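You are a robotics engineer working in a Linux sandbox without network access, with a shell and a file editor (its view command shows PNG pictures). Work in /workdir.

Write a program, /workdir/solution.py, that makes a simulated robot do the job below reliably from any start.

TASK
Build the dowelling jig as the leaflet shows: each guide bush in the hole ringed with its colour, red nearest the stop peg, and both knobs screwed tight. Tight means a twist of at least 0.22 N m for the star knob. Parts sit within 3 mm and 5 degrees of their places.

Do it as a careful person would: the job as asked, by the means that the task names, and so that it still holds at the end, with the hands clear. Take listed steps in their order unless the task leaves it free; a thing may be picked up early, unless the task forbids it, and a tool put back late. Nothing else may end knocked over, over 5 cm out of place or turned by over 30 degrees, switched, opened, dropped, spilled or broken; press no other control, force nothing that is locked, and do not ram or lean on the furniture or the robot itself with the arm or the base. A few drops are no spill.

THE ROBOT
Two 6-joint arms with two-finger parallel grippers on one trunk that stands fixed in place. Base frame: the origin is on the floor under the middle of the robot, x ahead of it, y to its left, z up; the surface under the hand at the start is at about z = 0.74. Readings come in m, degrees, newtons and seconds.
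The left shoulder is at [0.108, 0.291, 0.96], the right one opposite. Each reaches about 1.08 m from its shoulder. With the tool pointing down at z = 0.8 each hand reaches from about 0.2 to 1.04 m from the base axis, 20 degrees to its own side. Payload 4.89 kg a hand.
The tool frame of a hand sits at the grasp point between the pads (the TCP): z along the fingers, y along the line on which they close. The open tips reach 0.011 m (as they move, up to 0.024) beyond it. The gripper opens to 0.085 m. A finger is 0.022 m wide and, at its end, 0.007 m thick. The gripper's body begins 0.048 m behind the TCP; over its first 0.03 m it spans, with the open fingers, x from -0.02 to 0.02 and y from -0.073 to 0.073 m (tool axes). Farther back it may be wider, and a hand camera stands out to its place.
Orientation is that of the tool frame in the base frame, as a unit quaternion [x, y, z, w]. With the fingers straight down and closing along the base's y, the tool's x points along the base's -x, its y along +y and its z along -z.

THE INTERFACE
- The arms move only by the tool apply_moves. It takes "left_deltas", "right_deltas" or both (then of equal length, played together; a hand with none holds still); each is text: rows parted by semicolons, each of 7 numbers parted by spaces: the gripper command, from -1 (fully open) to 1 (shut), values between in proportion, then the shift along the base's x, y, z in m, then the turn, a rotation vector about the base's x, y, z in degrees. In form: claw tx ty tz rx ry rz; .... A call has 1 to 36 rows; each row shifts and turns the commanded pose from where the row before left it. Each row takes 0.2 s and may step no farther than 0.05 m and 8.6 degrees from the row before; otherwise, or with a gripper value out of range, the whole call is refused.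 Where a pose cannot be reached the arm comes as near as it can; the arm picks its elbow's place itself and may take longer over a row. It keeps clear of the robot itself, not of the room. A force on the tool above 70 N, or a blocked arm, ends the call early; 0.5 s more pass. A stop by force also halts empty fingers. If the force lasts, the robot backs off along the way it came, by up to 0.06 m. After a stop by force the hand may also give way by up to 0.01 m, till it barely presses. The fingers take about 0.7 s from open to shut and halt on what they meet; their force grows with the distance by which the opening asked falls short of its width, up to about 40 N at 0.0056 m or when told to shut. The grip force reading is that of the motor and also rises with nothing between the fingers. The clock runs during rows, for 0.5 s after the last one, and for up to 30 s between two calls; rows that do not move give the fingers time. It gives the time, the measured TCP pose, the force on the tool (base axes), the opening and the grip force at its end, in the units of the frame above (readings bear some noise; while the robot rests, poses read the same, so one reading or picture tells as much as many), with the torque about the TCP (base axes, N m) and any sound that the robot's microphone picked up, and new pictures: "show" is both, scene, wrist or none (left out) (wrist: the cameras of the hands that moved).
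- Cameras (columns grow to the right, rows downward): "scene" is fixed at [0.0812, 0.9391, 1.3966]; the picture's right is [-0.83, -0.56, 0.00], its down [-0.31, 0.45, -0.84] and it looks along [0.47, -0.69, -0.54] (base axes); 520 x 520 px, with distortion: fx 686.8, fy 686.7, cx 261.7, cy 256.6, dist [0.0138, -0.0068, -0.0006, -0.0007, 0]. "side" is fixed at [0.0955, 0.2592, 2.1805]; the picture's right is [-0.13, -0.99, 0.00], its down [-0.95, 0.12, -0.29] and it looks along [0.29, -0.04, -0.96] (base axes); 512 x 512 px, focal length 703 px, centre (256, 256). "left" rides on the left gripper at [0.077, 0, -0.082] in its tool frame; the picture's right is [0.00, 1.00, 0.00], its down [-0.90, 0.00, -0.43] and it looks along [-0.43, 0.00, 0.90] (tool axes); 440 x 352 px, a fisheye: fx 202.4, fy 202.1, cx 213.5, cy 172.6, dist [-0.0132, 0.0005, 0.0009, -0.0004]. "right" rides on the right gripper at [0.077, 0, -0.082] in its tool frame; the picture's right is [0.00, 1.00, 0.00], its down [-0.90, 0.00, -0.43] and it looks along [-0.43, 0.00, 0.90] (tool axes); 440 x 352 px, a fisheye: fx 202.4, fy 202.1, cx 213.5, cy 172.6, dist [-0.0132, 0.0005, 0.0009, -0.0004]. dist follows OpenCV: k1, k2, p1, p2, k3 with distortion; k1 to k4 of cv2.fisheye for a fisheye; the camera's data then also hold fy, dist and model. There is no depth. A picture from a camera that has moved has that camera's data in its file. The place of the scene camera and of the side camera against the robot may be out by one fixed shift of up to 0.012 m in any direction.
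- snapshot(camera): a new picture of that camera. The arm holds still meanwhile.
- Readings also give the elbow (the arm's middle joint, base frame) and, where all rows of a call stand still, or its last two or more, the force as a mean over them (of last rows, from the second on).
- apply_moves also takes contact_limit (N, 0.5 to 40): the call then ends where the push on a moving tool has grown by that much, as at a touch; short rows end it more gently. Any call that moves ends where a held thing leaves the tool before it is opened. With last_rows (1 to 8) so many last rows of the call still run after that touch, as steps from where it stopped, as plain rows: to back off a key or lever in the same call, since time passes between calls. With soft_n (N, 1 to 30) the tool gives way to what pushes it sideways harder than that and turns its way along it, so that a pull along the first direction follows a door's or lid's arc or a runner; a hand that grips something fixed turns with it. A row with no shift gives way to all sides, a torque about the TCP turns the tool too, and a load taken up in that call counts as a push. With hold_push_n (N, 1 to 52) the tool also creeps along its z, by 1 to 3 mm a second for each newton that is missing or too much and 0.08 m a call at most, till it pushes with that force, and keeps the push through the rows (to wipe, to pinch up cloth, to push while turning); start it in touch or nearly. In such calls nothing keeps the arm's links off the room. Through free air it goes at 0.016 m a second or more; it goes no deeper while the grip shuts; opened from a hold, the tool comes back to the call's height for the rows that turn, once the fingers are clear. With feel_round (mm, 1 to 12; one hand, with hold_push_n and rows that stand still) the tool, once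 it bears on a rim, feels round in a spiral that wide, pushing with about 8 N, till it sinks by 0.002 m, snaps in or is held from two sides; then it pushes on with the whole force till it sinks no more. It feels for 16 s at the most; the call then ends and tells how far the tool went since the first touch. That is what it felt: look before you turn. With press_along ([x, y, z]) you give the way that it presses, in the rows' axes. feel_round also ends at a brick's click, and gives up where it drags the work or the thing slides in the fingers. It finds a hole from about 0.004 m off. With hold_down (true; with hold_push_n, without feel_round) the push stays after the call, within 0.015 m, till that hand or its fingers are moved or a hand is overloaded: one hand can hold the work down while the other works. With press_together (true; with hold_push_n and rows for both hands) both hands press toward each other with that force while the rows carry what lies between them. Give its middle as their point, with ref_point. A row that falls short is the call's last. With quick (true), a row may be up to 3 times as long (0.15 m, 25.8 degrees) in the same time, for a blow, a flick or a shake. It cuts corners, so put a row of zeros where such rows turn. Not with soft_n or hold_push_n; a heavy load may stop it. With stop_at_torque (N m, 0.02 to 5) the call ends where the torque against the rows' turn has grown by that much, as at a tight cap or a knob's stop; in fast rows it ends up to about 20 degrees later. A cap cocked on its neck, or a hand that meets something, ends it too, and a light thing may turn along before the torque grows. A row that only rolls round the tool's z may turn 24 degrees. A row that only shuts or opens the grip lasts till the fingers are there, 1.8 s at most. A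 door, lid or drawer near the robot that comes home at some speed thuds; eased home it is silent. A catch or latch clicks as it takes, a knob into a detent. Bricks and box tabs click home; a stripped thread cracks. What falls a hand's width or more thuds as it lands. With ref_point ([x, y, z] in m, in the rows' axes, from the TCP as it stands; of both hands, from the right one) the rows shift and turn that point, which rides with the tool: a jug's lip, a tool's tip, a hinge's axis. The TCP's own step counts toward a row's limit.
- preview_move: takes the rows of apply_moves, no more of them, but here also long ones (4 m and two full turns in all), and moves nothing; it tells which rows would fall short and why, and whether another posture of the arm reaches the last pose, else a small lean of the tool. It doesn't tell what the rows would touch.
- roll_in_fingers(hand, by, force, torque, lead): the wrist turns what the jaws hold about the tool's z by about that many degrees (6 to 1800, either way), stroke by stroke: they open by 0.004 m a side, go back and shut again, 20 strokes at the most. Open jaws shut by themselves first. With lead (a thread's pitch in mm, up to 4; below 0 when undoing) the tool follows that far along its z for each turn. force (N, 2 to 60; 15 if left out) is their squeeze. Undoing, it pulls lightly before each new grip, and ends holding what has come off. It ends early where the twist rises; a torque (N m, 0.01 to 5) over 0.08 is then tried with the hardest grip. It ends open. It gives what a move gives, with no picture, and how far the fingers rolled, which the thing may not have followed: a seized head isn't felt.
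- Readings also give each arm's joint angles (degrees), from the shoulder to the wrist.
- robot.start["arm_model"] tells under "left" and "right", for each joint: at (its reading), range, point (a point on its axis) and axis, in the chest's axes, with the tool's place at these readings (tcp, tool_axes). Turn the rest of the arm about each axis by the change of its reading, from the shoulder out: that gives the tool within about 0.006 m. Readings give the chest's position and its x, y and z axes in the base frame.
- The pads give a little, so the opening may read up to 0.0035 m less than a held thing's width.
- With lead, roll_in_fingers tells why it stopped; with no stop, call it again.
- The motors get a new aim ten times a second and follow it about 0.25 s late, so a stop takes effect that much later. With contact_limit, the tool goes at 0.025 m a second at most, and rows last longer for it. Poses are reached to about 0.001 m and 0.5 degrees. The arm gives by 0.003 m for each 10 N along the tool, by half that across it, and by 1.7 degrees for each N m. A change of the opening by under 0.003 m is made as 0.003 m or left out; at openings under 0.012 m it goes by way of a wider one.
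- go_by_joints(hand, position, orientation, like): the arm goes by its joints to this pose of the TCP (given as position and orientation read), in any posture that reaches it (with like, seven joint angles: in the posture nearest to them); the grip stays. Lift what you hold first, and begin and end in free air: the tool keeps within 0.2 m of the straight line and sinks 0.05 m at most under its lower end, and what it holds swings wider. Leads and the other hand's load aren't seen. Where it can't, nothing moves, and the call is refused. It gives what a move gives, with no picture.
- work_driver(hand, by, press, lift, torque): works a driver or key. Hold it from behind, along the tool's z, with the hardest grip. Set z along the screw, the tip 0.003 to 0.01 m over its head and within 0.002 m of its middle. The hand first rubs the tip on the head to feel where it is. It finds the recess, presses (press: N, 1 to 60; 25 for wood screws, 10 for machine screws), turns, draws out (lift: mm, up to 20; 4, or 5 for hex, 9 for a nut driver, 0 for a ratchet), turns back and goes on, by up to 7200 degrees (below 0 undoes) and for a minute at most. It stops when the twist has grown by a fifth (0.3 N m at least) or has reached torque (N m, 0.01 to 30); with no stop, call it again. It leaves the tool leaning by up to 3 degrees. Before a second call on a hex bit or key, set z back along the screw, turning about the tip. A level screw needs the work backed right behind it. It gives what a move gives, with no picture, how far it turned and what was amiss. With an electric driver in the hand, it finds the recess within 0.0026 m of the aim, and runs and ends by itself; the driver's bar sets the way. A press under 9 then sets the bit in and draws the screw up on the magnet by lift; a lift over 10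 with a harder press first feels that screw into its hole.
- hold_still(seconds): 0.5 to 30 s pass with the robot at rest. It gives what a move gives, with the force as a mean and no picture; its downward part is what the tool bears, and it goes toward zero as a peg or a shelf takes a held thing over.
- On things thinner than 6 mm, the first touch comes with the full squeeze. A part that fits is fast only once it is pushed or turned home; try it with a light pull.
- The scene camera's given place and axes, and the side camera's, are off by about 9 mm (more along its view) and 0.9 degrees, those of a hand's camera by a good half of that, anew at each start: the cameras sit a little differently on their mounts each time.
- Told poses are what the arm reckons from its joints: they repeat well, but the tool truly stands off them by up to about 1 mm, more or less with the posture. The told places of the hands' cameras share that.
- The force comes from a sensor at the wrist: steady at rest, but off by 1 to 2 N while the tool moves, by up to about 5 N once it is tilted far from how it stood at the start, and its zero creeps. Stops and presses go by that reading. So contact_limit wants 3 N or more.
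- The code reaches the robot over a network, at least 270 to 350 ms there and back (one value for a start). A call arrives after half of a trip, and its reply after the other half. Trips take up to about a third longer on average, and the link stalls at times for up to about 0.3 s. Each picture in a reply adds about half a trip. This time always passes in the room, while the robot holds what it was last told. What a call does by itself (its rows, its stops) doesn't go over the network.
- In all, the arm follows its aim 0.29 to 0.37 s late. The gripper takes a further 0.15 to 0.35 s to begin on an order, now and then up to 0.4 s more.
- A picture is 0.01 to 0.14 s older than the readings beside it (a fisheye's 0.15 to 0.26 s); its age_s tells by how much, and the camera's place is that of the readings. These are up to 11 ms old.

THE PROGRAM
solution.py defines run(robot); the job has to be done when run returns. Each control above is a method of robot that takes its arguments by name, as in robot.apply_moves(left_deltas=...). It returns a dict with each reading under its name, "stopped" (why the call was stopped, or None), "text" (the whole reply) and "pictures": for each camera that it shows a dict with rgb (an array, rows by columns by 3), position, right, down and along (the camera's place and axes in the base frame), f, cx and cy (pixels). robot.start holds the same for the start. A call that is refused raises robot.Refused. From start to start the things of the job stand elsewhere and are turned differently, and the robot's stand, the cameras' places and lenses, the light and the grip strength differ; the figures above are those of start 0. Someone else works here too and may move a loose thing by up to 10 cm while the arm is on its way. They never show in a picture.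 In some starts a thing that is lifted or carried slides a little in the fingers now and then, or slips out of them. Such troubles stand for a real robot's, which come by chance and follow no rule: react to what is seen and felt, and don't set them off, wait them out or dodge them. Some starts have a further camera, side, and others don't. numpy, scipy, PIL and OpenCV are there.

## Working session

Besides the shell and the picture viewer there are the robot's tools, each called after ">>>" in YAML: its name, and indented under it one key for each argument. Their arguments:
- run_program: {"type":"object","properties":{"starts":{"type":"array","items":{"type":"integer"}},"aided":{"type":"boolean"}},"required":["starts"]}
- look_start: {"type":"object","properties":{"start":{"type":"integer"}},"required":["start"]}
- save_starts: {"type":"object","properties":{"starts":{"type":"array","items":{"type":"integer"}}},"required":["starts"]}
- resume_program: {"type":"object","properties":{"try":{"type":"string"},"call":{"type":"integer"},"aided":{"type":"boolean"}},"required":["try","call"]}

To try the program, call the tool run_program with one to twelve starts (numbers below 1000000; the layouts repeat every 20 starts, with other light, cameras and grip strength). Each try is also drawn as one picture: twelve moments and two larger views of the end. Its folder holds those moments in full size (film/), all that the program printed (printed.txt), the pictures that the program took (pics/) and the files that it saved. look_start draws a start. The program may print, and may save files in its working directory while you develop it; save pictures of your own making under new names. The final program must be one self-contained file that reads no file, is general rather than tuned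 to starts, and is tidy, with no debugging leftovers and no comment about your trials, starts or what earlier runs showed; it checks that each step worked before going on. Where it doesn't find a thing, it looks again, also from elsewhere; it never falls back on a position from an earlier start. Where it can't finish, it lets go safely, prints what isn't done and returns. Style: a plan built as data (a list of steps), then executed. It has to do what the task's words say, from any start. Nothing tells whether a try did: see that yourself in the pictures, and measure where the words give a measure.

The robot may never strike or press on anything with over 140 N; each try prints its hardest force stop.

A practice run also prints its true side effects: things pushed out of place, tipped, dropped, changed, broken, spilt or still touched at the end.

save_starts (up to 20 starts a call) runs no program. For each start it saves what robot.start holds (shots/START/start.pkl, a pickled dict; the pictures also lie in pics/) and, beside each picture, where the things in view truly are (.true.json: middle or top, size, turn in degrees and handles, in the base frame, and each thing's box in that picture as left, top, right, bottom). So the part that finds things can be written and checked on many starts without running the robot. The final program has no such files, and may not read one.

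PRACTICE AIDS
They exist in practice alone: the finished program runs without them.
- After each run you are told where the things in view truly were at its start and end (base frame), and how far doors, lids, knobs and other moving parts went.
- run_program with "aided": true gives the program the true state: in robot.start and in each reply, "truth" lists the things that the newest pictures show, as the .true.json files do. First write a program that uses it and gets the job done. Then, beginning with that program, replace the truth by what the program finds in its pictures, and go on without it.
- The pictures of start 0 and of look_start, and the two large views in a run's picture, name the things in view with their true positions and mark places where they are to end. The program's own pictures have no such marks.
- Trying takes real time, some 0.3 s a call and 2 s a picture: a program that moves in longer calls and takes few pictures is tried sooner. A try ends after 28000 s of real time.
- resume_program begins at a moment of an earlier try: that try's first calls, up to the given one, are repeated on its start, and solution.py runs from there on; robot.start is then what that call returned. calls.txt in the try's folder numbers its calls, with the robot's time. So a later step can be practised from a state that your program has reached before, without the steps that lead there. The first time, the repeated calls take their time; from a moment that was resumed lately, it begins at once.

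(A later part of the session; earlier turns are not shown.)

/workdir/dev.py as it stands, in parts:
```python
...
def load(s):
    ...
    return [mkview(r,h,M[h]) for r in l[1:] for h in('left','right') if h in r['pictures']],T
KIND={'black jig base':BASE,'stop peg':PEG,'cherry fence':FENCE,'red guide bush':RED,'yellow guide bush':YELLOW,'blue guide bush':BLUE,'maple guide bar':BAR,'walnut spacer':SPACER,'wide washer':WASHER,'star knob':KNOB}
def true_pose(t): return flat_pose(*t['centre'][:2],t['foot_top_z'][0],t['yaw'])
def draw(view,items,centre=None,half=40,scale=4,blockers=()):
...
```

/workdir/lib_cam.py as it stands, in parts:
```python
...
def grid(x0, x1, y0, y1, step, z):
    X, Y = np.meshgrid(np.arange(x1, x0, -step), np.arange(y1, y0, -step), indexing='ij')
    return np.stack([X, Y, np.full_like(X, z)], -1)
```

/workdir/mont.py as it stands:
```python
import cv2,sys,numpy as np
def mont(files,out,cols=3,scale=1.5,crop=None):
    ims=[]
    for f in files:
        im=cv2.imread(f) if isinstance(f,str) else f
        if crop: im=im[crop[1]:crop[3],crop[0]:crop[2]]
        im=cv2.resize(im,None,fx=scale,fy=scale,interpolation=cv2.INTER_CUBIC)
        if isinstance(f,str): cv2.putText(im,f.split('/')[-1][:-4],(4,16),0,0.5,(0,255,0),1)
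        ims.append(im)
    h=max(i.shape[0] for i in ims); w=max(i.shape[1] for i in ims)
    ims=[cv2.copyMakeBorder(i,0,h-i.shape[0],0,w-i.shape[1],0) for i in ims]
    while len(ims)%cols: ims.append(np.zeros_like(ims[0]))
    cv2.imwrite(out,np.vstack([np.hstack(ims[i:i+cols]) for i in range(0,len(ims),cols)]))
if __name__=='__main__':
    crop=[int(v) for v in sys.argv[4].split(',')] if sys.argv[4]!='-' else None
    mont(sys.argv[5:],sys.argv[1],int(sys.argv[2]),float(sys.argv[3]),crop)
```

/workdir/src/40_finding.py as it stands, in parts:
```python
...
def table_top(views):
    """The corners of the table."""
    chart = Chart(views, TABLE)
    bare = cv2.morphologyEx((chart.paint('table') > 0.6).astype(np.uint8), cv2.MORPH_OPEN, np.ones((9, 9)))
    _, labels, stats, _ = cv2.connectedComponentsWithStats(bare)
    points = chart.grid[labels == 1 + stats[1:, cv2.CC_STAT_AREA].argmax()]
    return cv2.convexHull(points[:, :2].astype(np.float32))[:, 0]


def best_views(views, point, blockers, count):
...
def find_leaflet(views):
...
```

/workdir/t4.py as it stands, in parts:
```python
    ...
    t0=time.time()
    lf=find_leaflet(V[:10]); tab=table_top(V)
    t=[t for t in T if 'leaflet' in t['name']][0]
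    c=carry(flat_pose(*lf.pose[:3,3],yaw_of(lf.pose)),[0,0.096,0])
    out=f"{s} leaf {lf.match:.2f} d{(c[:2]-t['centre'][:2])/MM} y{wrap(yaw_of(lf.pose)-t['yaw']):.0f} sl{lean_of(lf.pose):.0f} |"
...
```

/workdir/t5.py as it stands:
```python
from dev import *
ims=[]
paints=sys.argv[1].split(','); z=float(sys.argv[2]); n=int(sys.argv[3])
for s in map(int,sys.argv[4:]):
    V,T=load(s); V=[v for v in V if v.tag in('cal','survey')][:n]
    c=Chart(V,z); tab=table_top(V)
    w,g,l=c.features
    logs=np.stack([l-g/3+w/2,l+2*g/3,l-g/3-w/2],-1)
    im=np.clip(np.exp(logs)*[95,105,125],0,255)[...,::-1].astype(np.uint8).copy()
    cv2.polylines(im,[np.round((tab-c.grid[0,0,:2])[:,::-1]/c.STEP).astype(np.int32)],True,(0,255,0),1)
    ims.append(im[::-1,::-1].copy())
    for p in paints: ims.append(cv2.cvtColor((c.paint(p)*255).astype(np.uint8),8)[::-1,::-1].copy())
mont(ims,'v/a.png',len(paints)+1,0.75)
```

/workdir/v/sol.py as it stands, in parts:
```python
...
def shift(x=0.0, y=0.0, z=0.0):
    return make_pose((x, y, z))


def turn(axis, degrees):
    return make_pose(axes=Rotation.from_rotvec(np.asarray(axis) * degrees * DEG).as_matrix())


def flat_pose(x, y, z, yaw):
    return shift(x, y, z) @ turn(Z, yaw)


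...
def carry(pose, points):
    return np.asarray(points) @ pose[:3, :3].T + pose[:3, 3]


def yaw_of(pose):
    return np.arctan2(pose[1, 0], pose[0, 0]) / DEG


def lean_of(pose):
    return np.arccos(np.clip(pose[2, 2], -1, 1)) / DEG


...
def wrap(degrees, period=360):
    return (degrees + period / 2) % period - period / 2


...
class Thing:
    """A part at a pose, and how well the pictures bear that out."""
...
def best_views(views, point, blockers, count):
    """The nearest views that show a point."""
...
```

View /workdir/v/a.png

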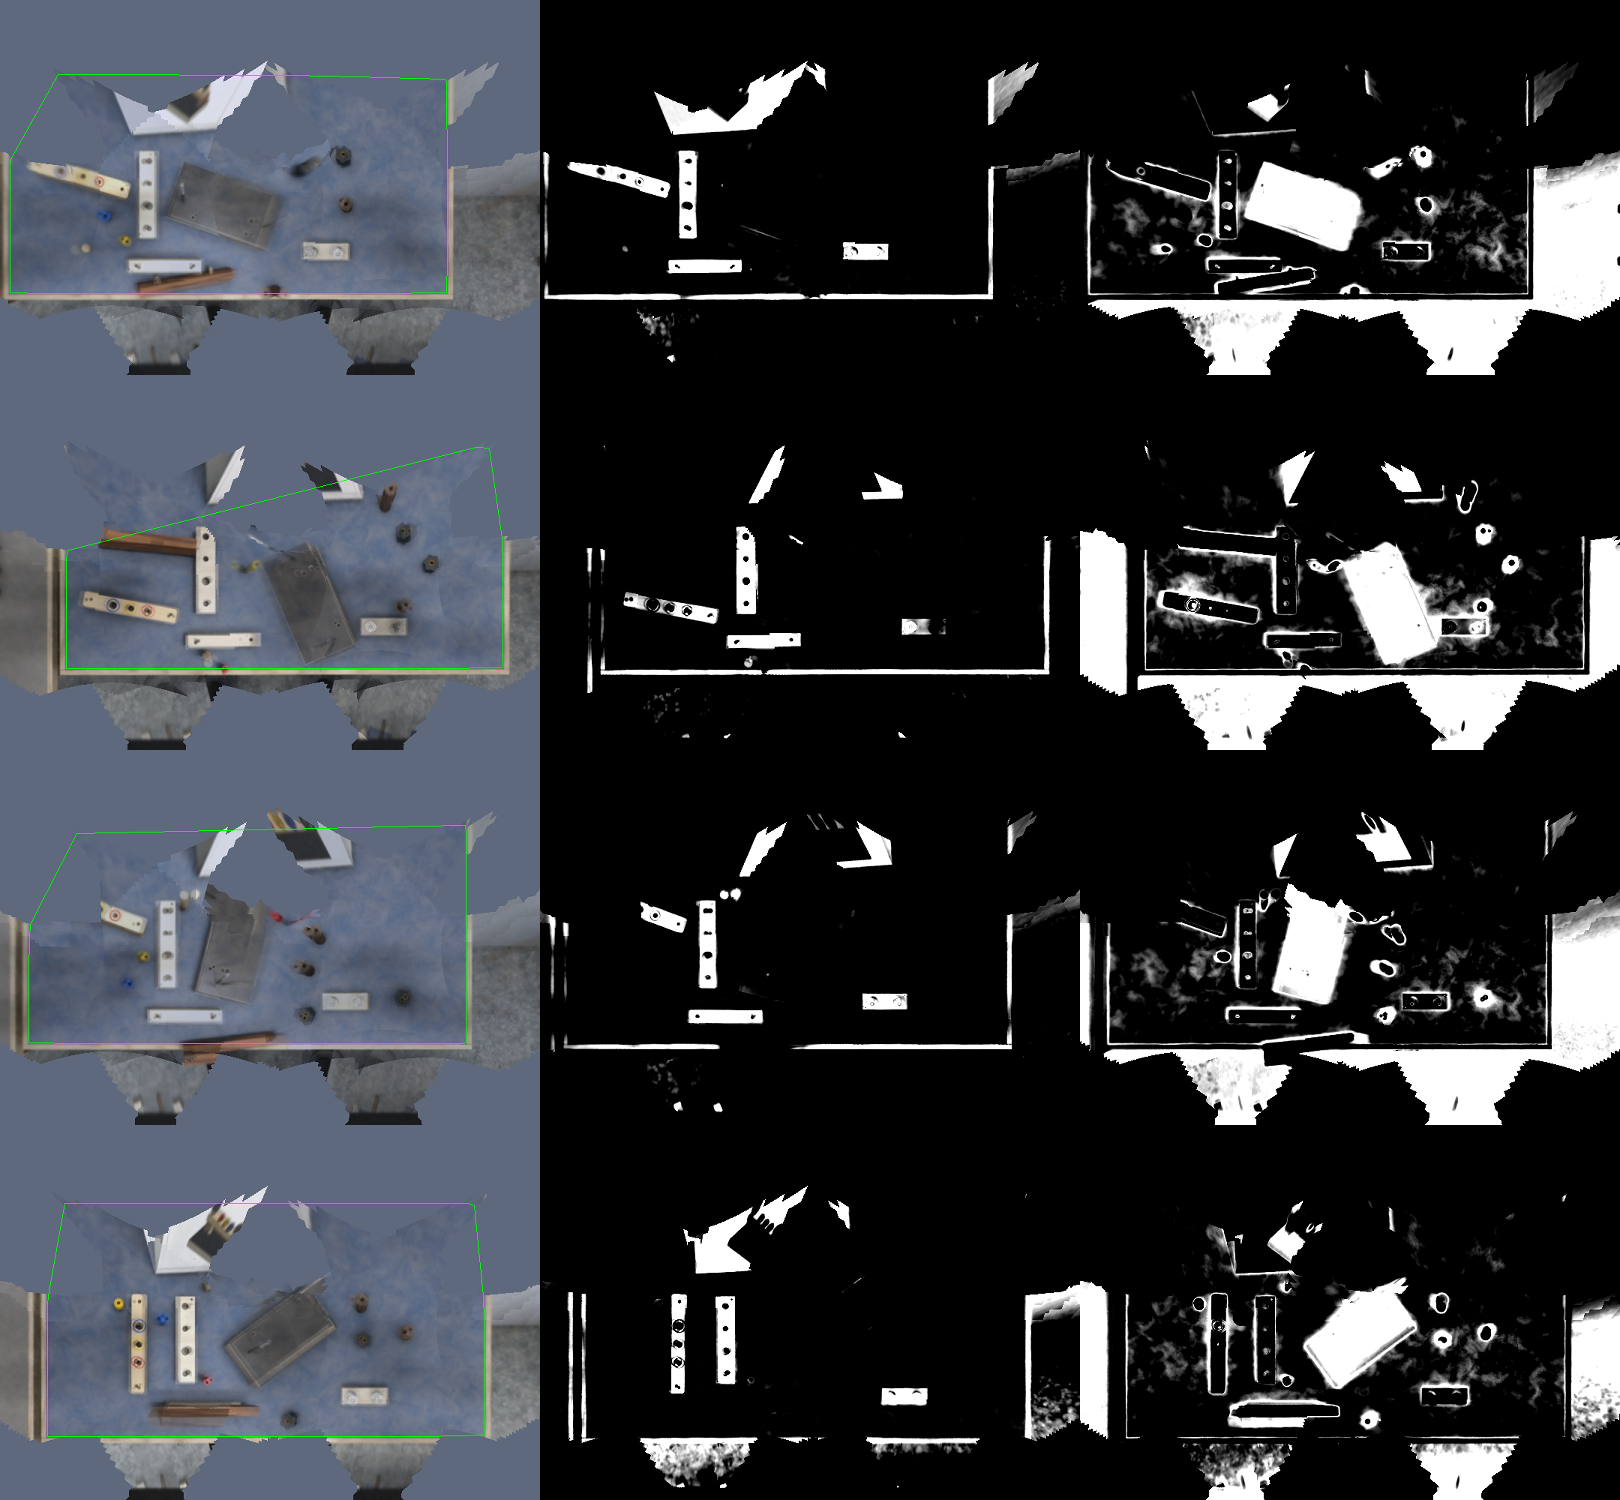

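```bash
cd /workdir && python3 - <<'EOF'
p='/workdir/src/40_finding.py'; s=open(p).read()
s=s.replace("""    _, labels, stats, _ = cv2.connectedComponentsWithStats(bare)
    points = chart.grid[labels == 1 + stats[1:, cv2.CC_STAT_AREA].argmax()]
    return cv2.convexHull(points[:, :2].astype(np.float32))[:, 0]
""","""    _, labels, stats, _ = cv2.connectedComponentsWithStats(bare)
    areas = stats[:, cv2.CC_STAT_AREA]
    points = chart.grid[(labels > 0) & (areas[labels] > 0.1 * areas[1:].max())]
    return cv2.boxPoints(cv2.minAreaRect(points[:, :2].astype(np.float32)))
""")
open(p,'w').write(s)
s=open('t4.py').read()
s=s.replace("lf=find_leaflet(V[:10]); tab","tab")
s=s.replace("    c=carry(flat_pose(*lf","    lf=Thing(LEAFLET,flat_pose(*t['centre'][:2],TABLE,t['yaw'])@shift(0,-0.093)@turn(X,63))\n    c=carry(flat_pose(*lf")
s=s.replace("""out=f"{s} leaf {lf.match:.2f} d{(c[:2]-t['centre'][:2])/MM} y{wrap(yaw_of(lf.pose)-t['yaw']):.0f} sl{lean_of(lf.pose):.0f} |\"""","""out=f"{s} \"""")
open('t4.py','w').write(s)
EOF
cat > t4.sh <<'EOF'
(OMP_NUM_THREADS=1 python3 t4.py 20 21 22 23 24 25 26 27 28 29 > v/o1.txt 2>&1 & sleep 2; OMP_NUM_THREADS=1 python3 t4.py 30 31 32 33 34 35 36 37 38 39 > v/o2.txt 2>&1; wait); cat v/o1.txt v/o2.txt
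EOF
bash t4.sh
```

```text
20  base 0.13!!(e14 l1/0 y0)/0.06 guid 0.51/0.19 fenc 0.78/0.26 red  0.74/- yell 0.90!!(e13 l179/0 y0)/0.29 blue 0.81/- spac 0.64 0.64/0.27 star 0.67 0.60/0.15 wash 0.57 0.39/0.20 stop 0.74/0.38 19s
21  base 0.07!!(e103 l0/0 y80)/0.05 guid 0.75/0.18 fenc 0.95/0.48 red  0.87/- yell 0.94/0.31 blue 0.90/- spac 0.70 0.66/0.38 star 0.70 0.59/0.15 wash 0.56 0.51/0.00 stop 0.60/0.15 19s
22  base 0.19!!(e294 l1/0 y104)/0.04 guid 0.71/0.15 fenc 0.93/0.40 red /- yell 0.96/0.35 blue 0.92/- spac 0.75 0.67/0.33 star 0.74 0.33!!(e334 l0/0 y28)/0.14 wash 0.59 0.53/0.15 stop 0.83/0.11 18s
23  base 0.24!!(e395 l2/0 y13)/0.21 guid 0.82/0.17 fenc 0.91/0.47 red  0.86/0.02 yell 0.95/0.36 blue 0.84/0.06 spac 0.67 0.53/0.34 star 0.67 0.66/0.18 wash 0.40 0.39/0.01 stop 0.24!!(e939 l90/0 y0)/0.18 17s
24  base 0.24!!(e782 l2/0 y131)/0.06 guid 0.81/0.16 fenc 0.85/0.37 red  0.81/- yell 0.86/0.31 blue 0.85/- spac 0.70 0.69/0.26 star 0.63 0.61/0.16 wash 0.67 0.16!!(e526 l0/0 y0)/0.10 stop 0.78/0.24 19s
25  base 0.15!!(e27 l1/0 y0)/0.10 guid 0.70/0.19 fenc 0.92/0.34 red  0.82/- yell 0.94/0.34 blue 0.89/- spac 0.80 0.71/0.29 star 0.74 0.69/0.15 wash 0.60 0.49/0.00 stop 0.66/0.13 19s
26  base 0.08!!(e113 l1/0 y95)/0.06 guid 0.58/0.14 fenc 0.94/0.42 red  0.79/- yell 0.94/0.31 blue 0.79/- spac 0.71 0.25!!(e745 l93/0 y0)/0.24 star 0.62 0.61/0.13 wash 0.70 0.16!!(e533 l0/0 y0)/0.11 stop 0.55!!(e226 l86/0 y0)/0.53 19s
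27  base 0.15!!(e133 l1/0 y68)/0.08 guid 0.71/0.14 fenc 0.80/0.32 red  0.89!!(e12 l178/0 y0)/- yell 0.95/0.25 blue 0.85/- spac 0.65 0.62/0.27 star 0.68 0.19!!(e180 l0/0 y27)/0.14 wash 0.66 0.53/0.19 stop 0.85/0.22 19s
28  base 0.40/0.02 guid 0.57/0.16 fenc 0.79/0.31 red  0.76/- yell 0.90/0.35 blue 0.85/- spac 0.67 0.55/0.22 star 0.71 0.63/0.07 wash 0.57 0.17!!(e437 l0/0 y0)/0.00 stop 0.67/0.38 20s
29  base 0.18!!(e9 l2/0 y0)/0.06 guid 0.59/0.16 fenc 0.74/0.35 red  0.76!!(e9 l91/0 y0)/- yell 0.64/0.30 blue 0.78/- spac 0.75 0.63/0.27 star 0.62 0.41!!(e2 l1/0 y15)/0.12 wash 0.50 0.50/0.35 stop 0.71/0.38 22s
30  base 0.24!!(e10 l1/0 y0)/0.04 guid 0.58/0.15 fenc 0.90/0.43 red  0.85!!(e12 l179/0 y0)/- yell 0.77/0.35 blue 0.86/- spac 0.67 0.65/0.29 star 0.69 0.68/0.30 wash 0.52 0.18!!(e463 l0/0 y0)/0.13 stop 0.62/0.21 20s
31  base 0.48/0.06 guid 0.47/0.18 fenc 0.95/0.28 red  0.79/- yell 0.90/0.16 blue 0.89/- spac 0.59 0.52/0.25 star 0.64 0.52!!(e1 l4/0 y10)/0.11 wash 0.56 0.44/0.18 stop 0.62!!(e3 l2/0 y0)/0.41 21s
32  base 0.11!!(e28 l0/0 y4)/0.10 guid 0.86/0.14 fenc 0.86/0.48 red  0.92/- yell 0.98/0.32 blue 0.91/- spac 0.77 0.63/0.27 star 0.68 0.58!!(e1 l1/0 y9)/0.16 wash 0.64 0.57/0.16 stop 0.86/0.15 18s
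33  base 0.22!!(e13 l2/0 y1)/0.07 guid 0.79/0.12 fenc 0.89/0.44 red  0.80/0.00 yell 0.87/0.34 blue 0.90/- spac 0.81 0.81/0.28 star 0.71 0.67/0.15 wash 0.73 0.25!!(e464 l1/0 y0)/0.19 stop 0.71/0.23 18s
34  base 0.13!!(e14 l1/0 y0)/0.12 guid 0.77/0.12 fenc 0.45!!(e795 l3/0 y84)/0.39 red  0.81/- yell 0.88/0.34 blue 0.82/- spac 0.71 0.67/0.29 star 0.67 0.20!!(e495 l1/0 y1)/0.12 wash 0.42 0.26!!(e464 l0/0 y0)/0.23 stop 0.66/0.23 18s
35  base 0.20!!(e18 l0/0 y180)/0.12 guid 0.70/0.17 fenc 0.73/0.40 red  0.91!!(e14 l179/0 y0)/- yell 0.92/0.34 blue 0.84/- spac 0.65 0.61/0.19 star 0.71 0.64/0.14 wash 0.60 0.48/0.12 stop 0.70/0.30 19s
36  base 0.36/0.15 guid 0.57/0.17 fenc 0.95/0.41 red  0.79/- yell 0.87/0.33 blue 0.92/- spac 0.69 0.63/0.16 star 0.66 0.60!!(e1 l2/0 y4)/0.20 wash 0.54 0.38/0.36 stop 0.46/0.39 20s
37  base 0.13!!(e143 l1/0 y105)/0.10 guid 0.85/0.15 fenc 0.88/0.46 red  0.89/- yell 0.32!!(e402 l2/0 y0)/0.31 blue 0.94/- spac 0.69 0.59/0.30 star 0.71 0.21!!(e684 l1/0 y4)/0.15 wash 0.52 0.19!!(e463 l1/0 y0)/0.18 stop 0.89/0.18 19s
38  base 0.27!!(e9 l0/0 y0)/0.04 guid 0.69/0.10 fenc 0.75/0.33 red  0.93/0.00 yell 0.88/0.36 blue 0.91/- spac 0.80 0.70/0.26 star 0.66 0.64/0.16 wash 0.67 0.59/0.19 stop 0.37!!(e468 l90/0 y0)/0.25 20s
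39  base 0.24!!(e10 l1/0 y0)/0.10 guid 0.65/0.17 fenc 0.94/0.40 red  0.86/- yell 0.93/0.20 blue 0.87/- spac 0.75 0.59/0.22 star 0.66 0.61/0.11 wash 0.55 0.47/0.00 stop 0.92/0.00 20s
```

```bash
cd /workdir && python3 t5.py slate,steel 0.762 16 22 23 34 37
```

```text
(no output)
```

View /workdir/v/a.png

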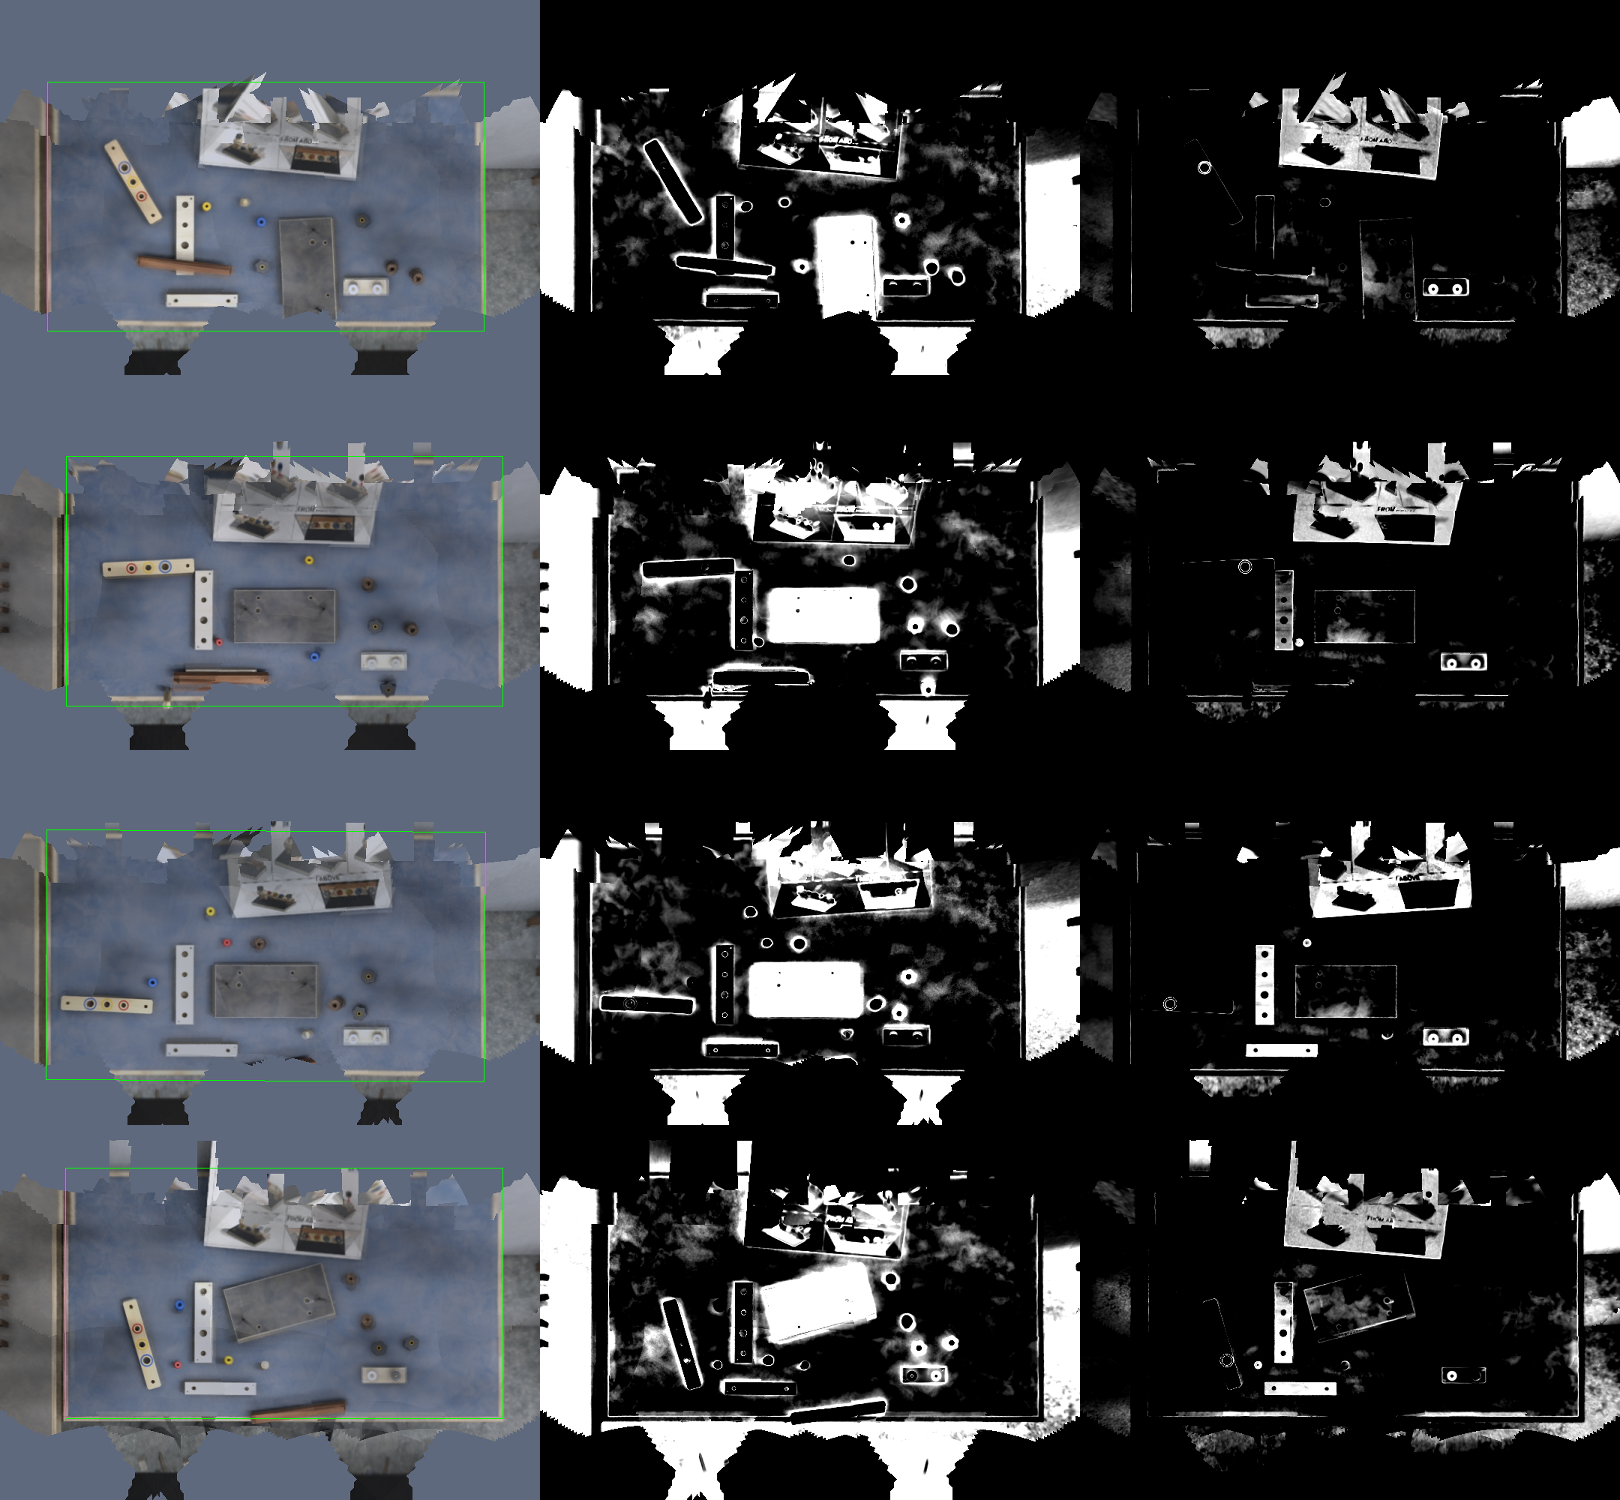

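```bash
cd /workdir && cat > t6.py <<'EOF'
from dev import *
ims=[]
for s in range(20,40):
    V,T=load(s)
    W=[t for t in T if 'washer' in t['name']]
    c=np.mean([t['centre'] for t in W],0)
    vs=[v for v in V if v.tag=='wide washer'][:2]+best_views([v for v in V if v.tag in('cal','survey')],c,[],2)
    for v in vs:
        d=np.linalg.norm(v.eye-c); half=0.06/d*202
        im=draw(v,[],c,half,100/half); im=cv2.resize(im,(200,200)); cv2.putText(im,str(s),(2,14),0,0.5,(0,255,0)); ims.append(im)
mont(ims,'v/a.png',8,1)
EOF
python3 t6.py
```

```text
(no output)
```

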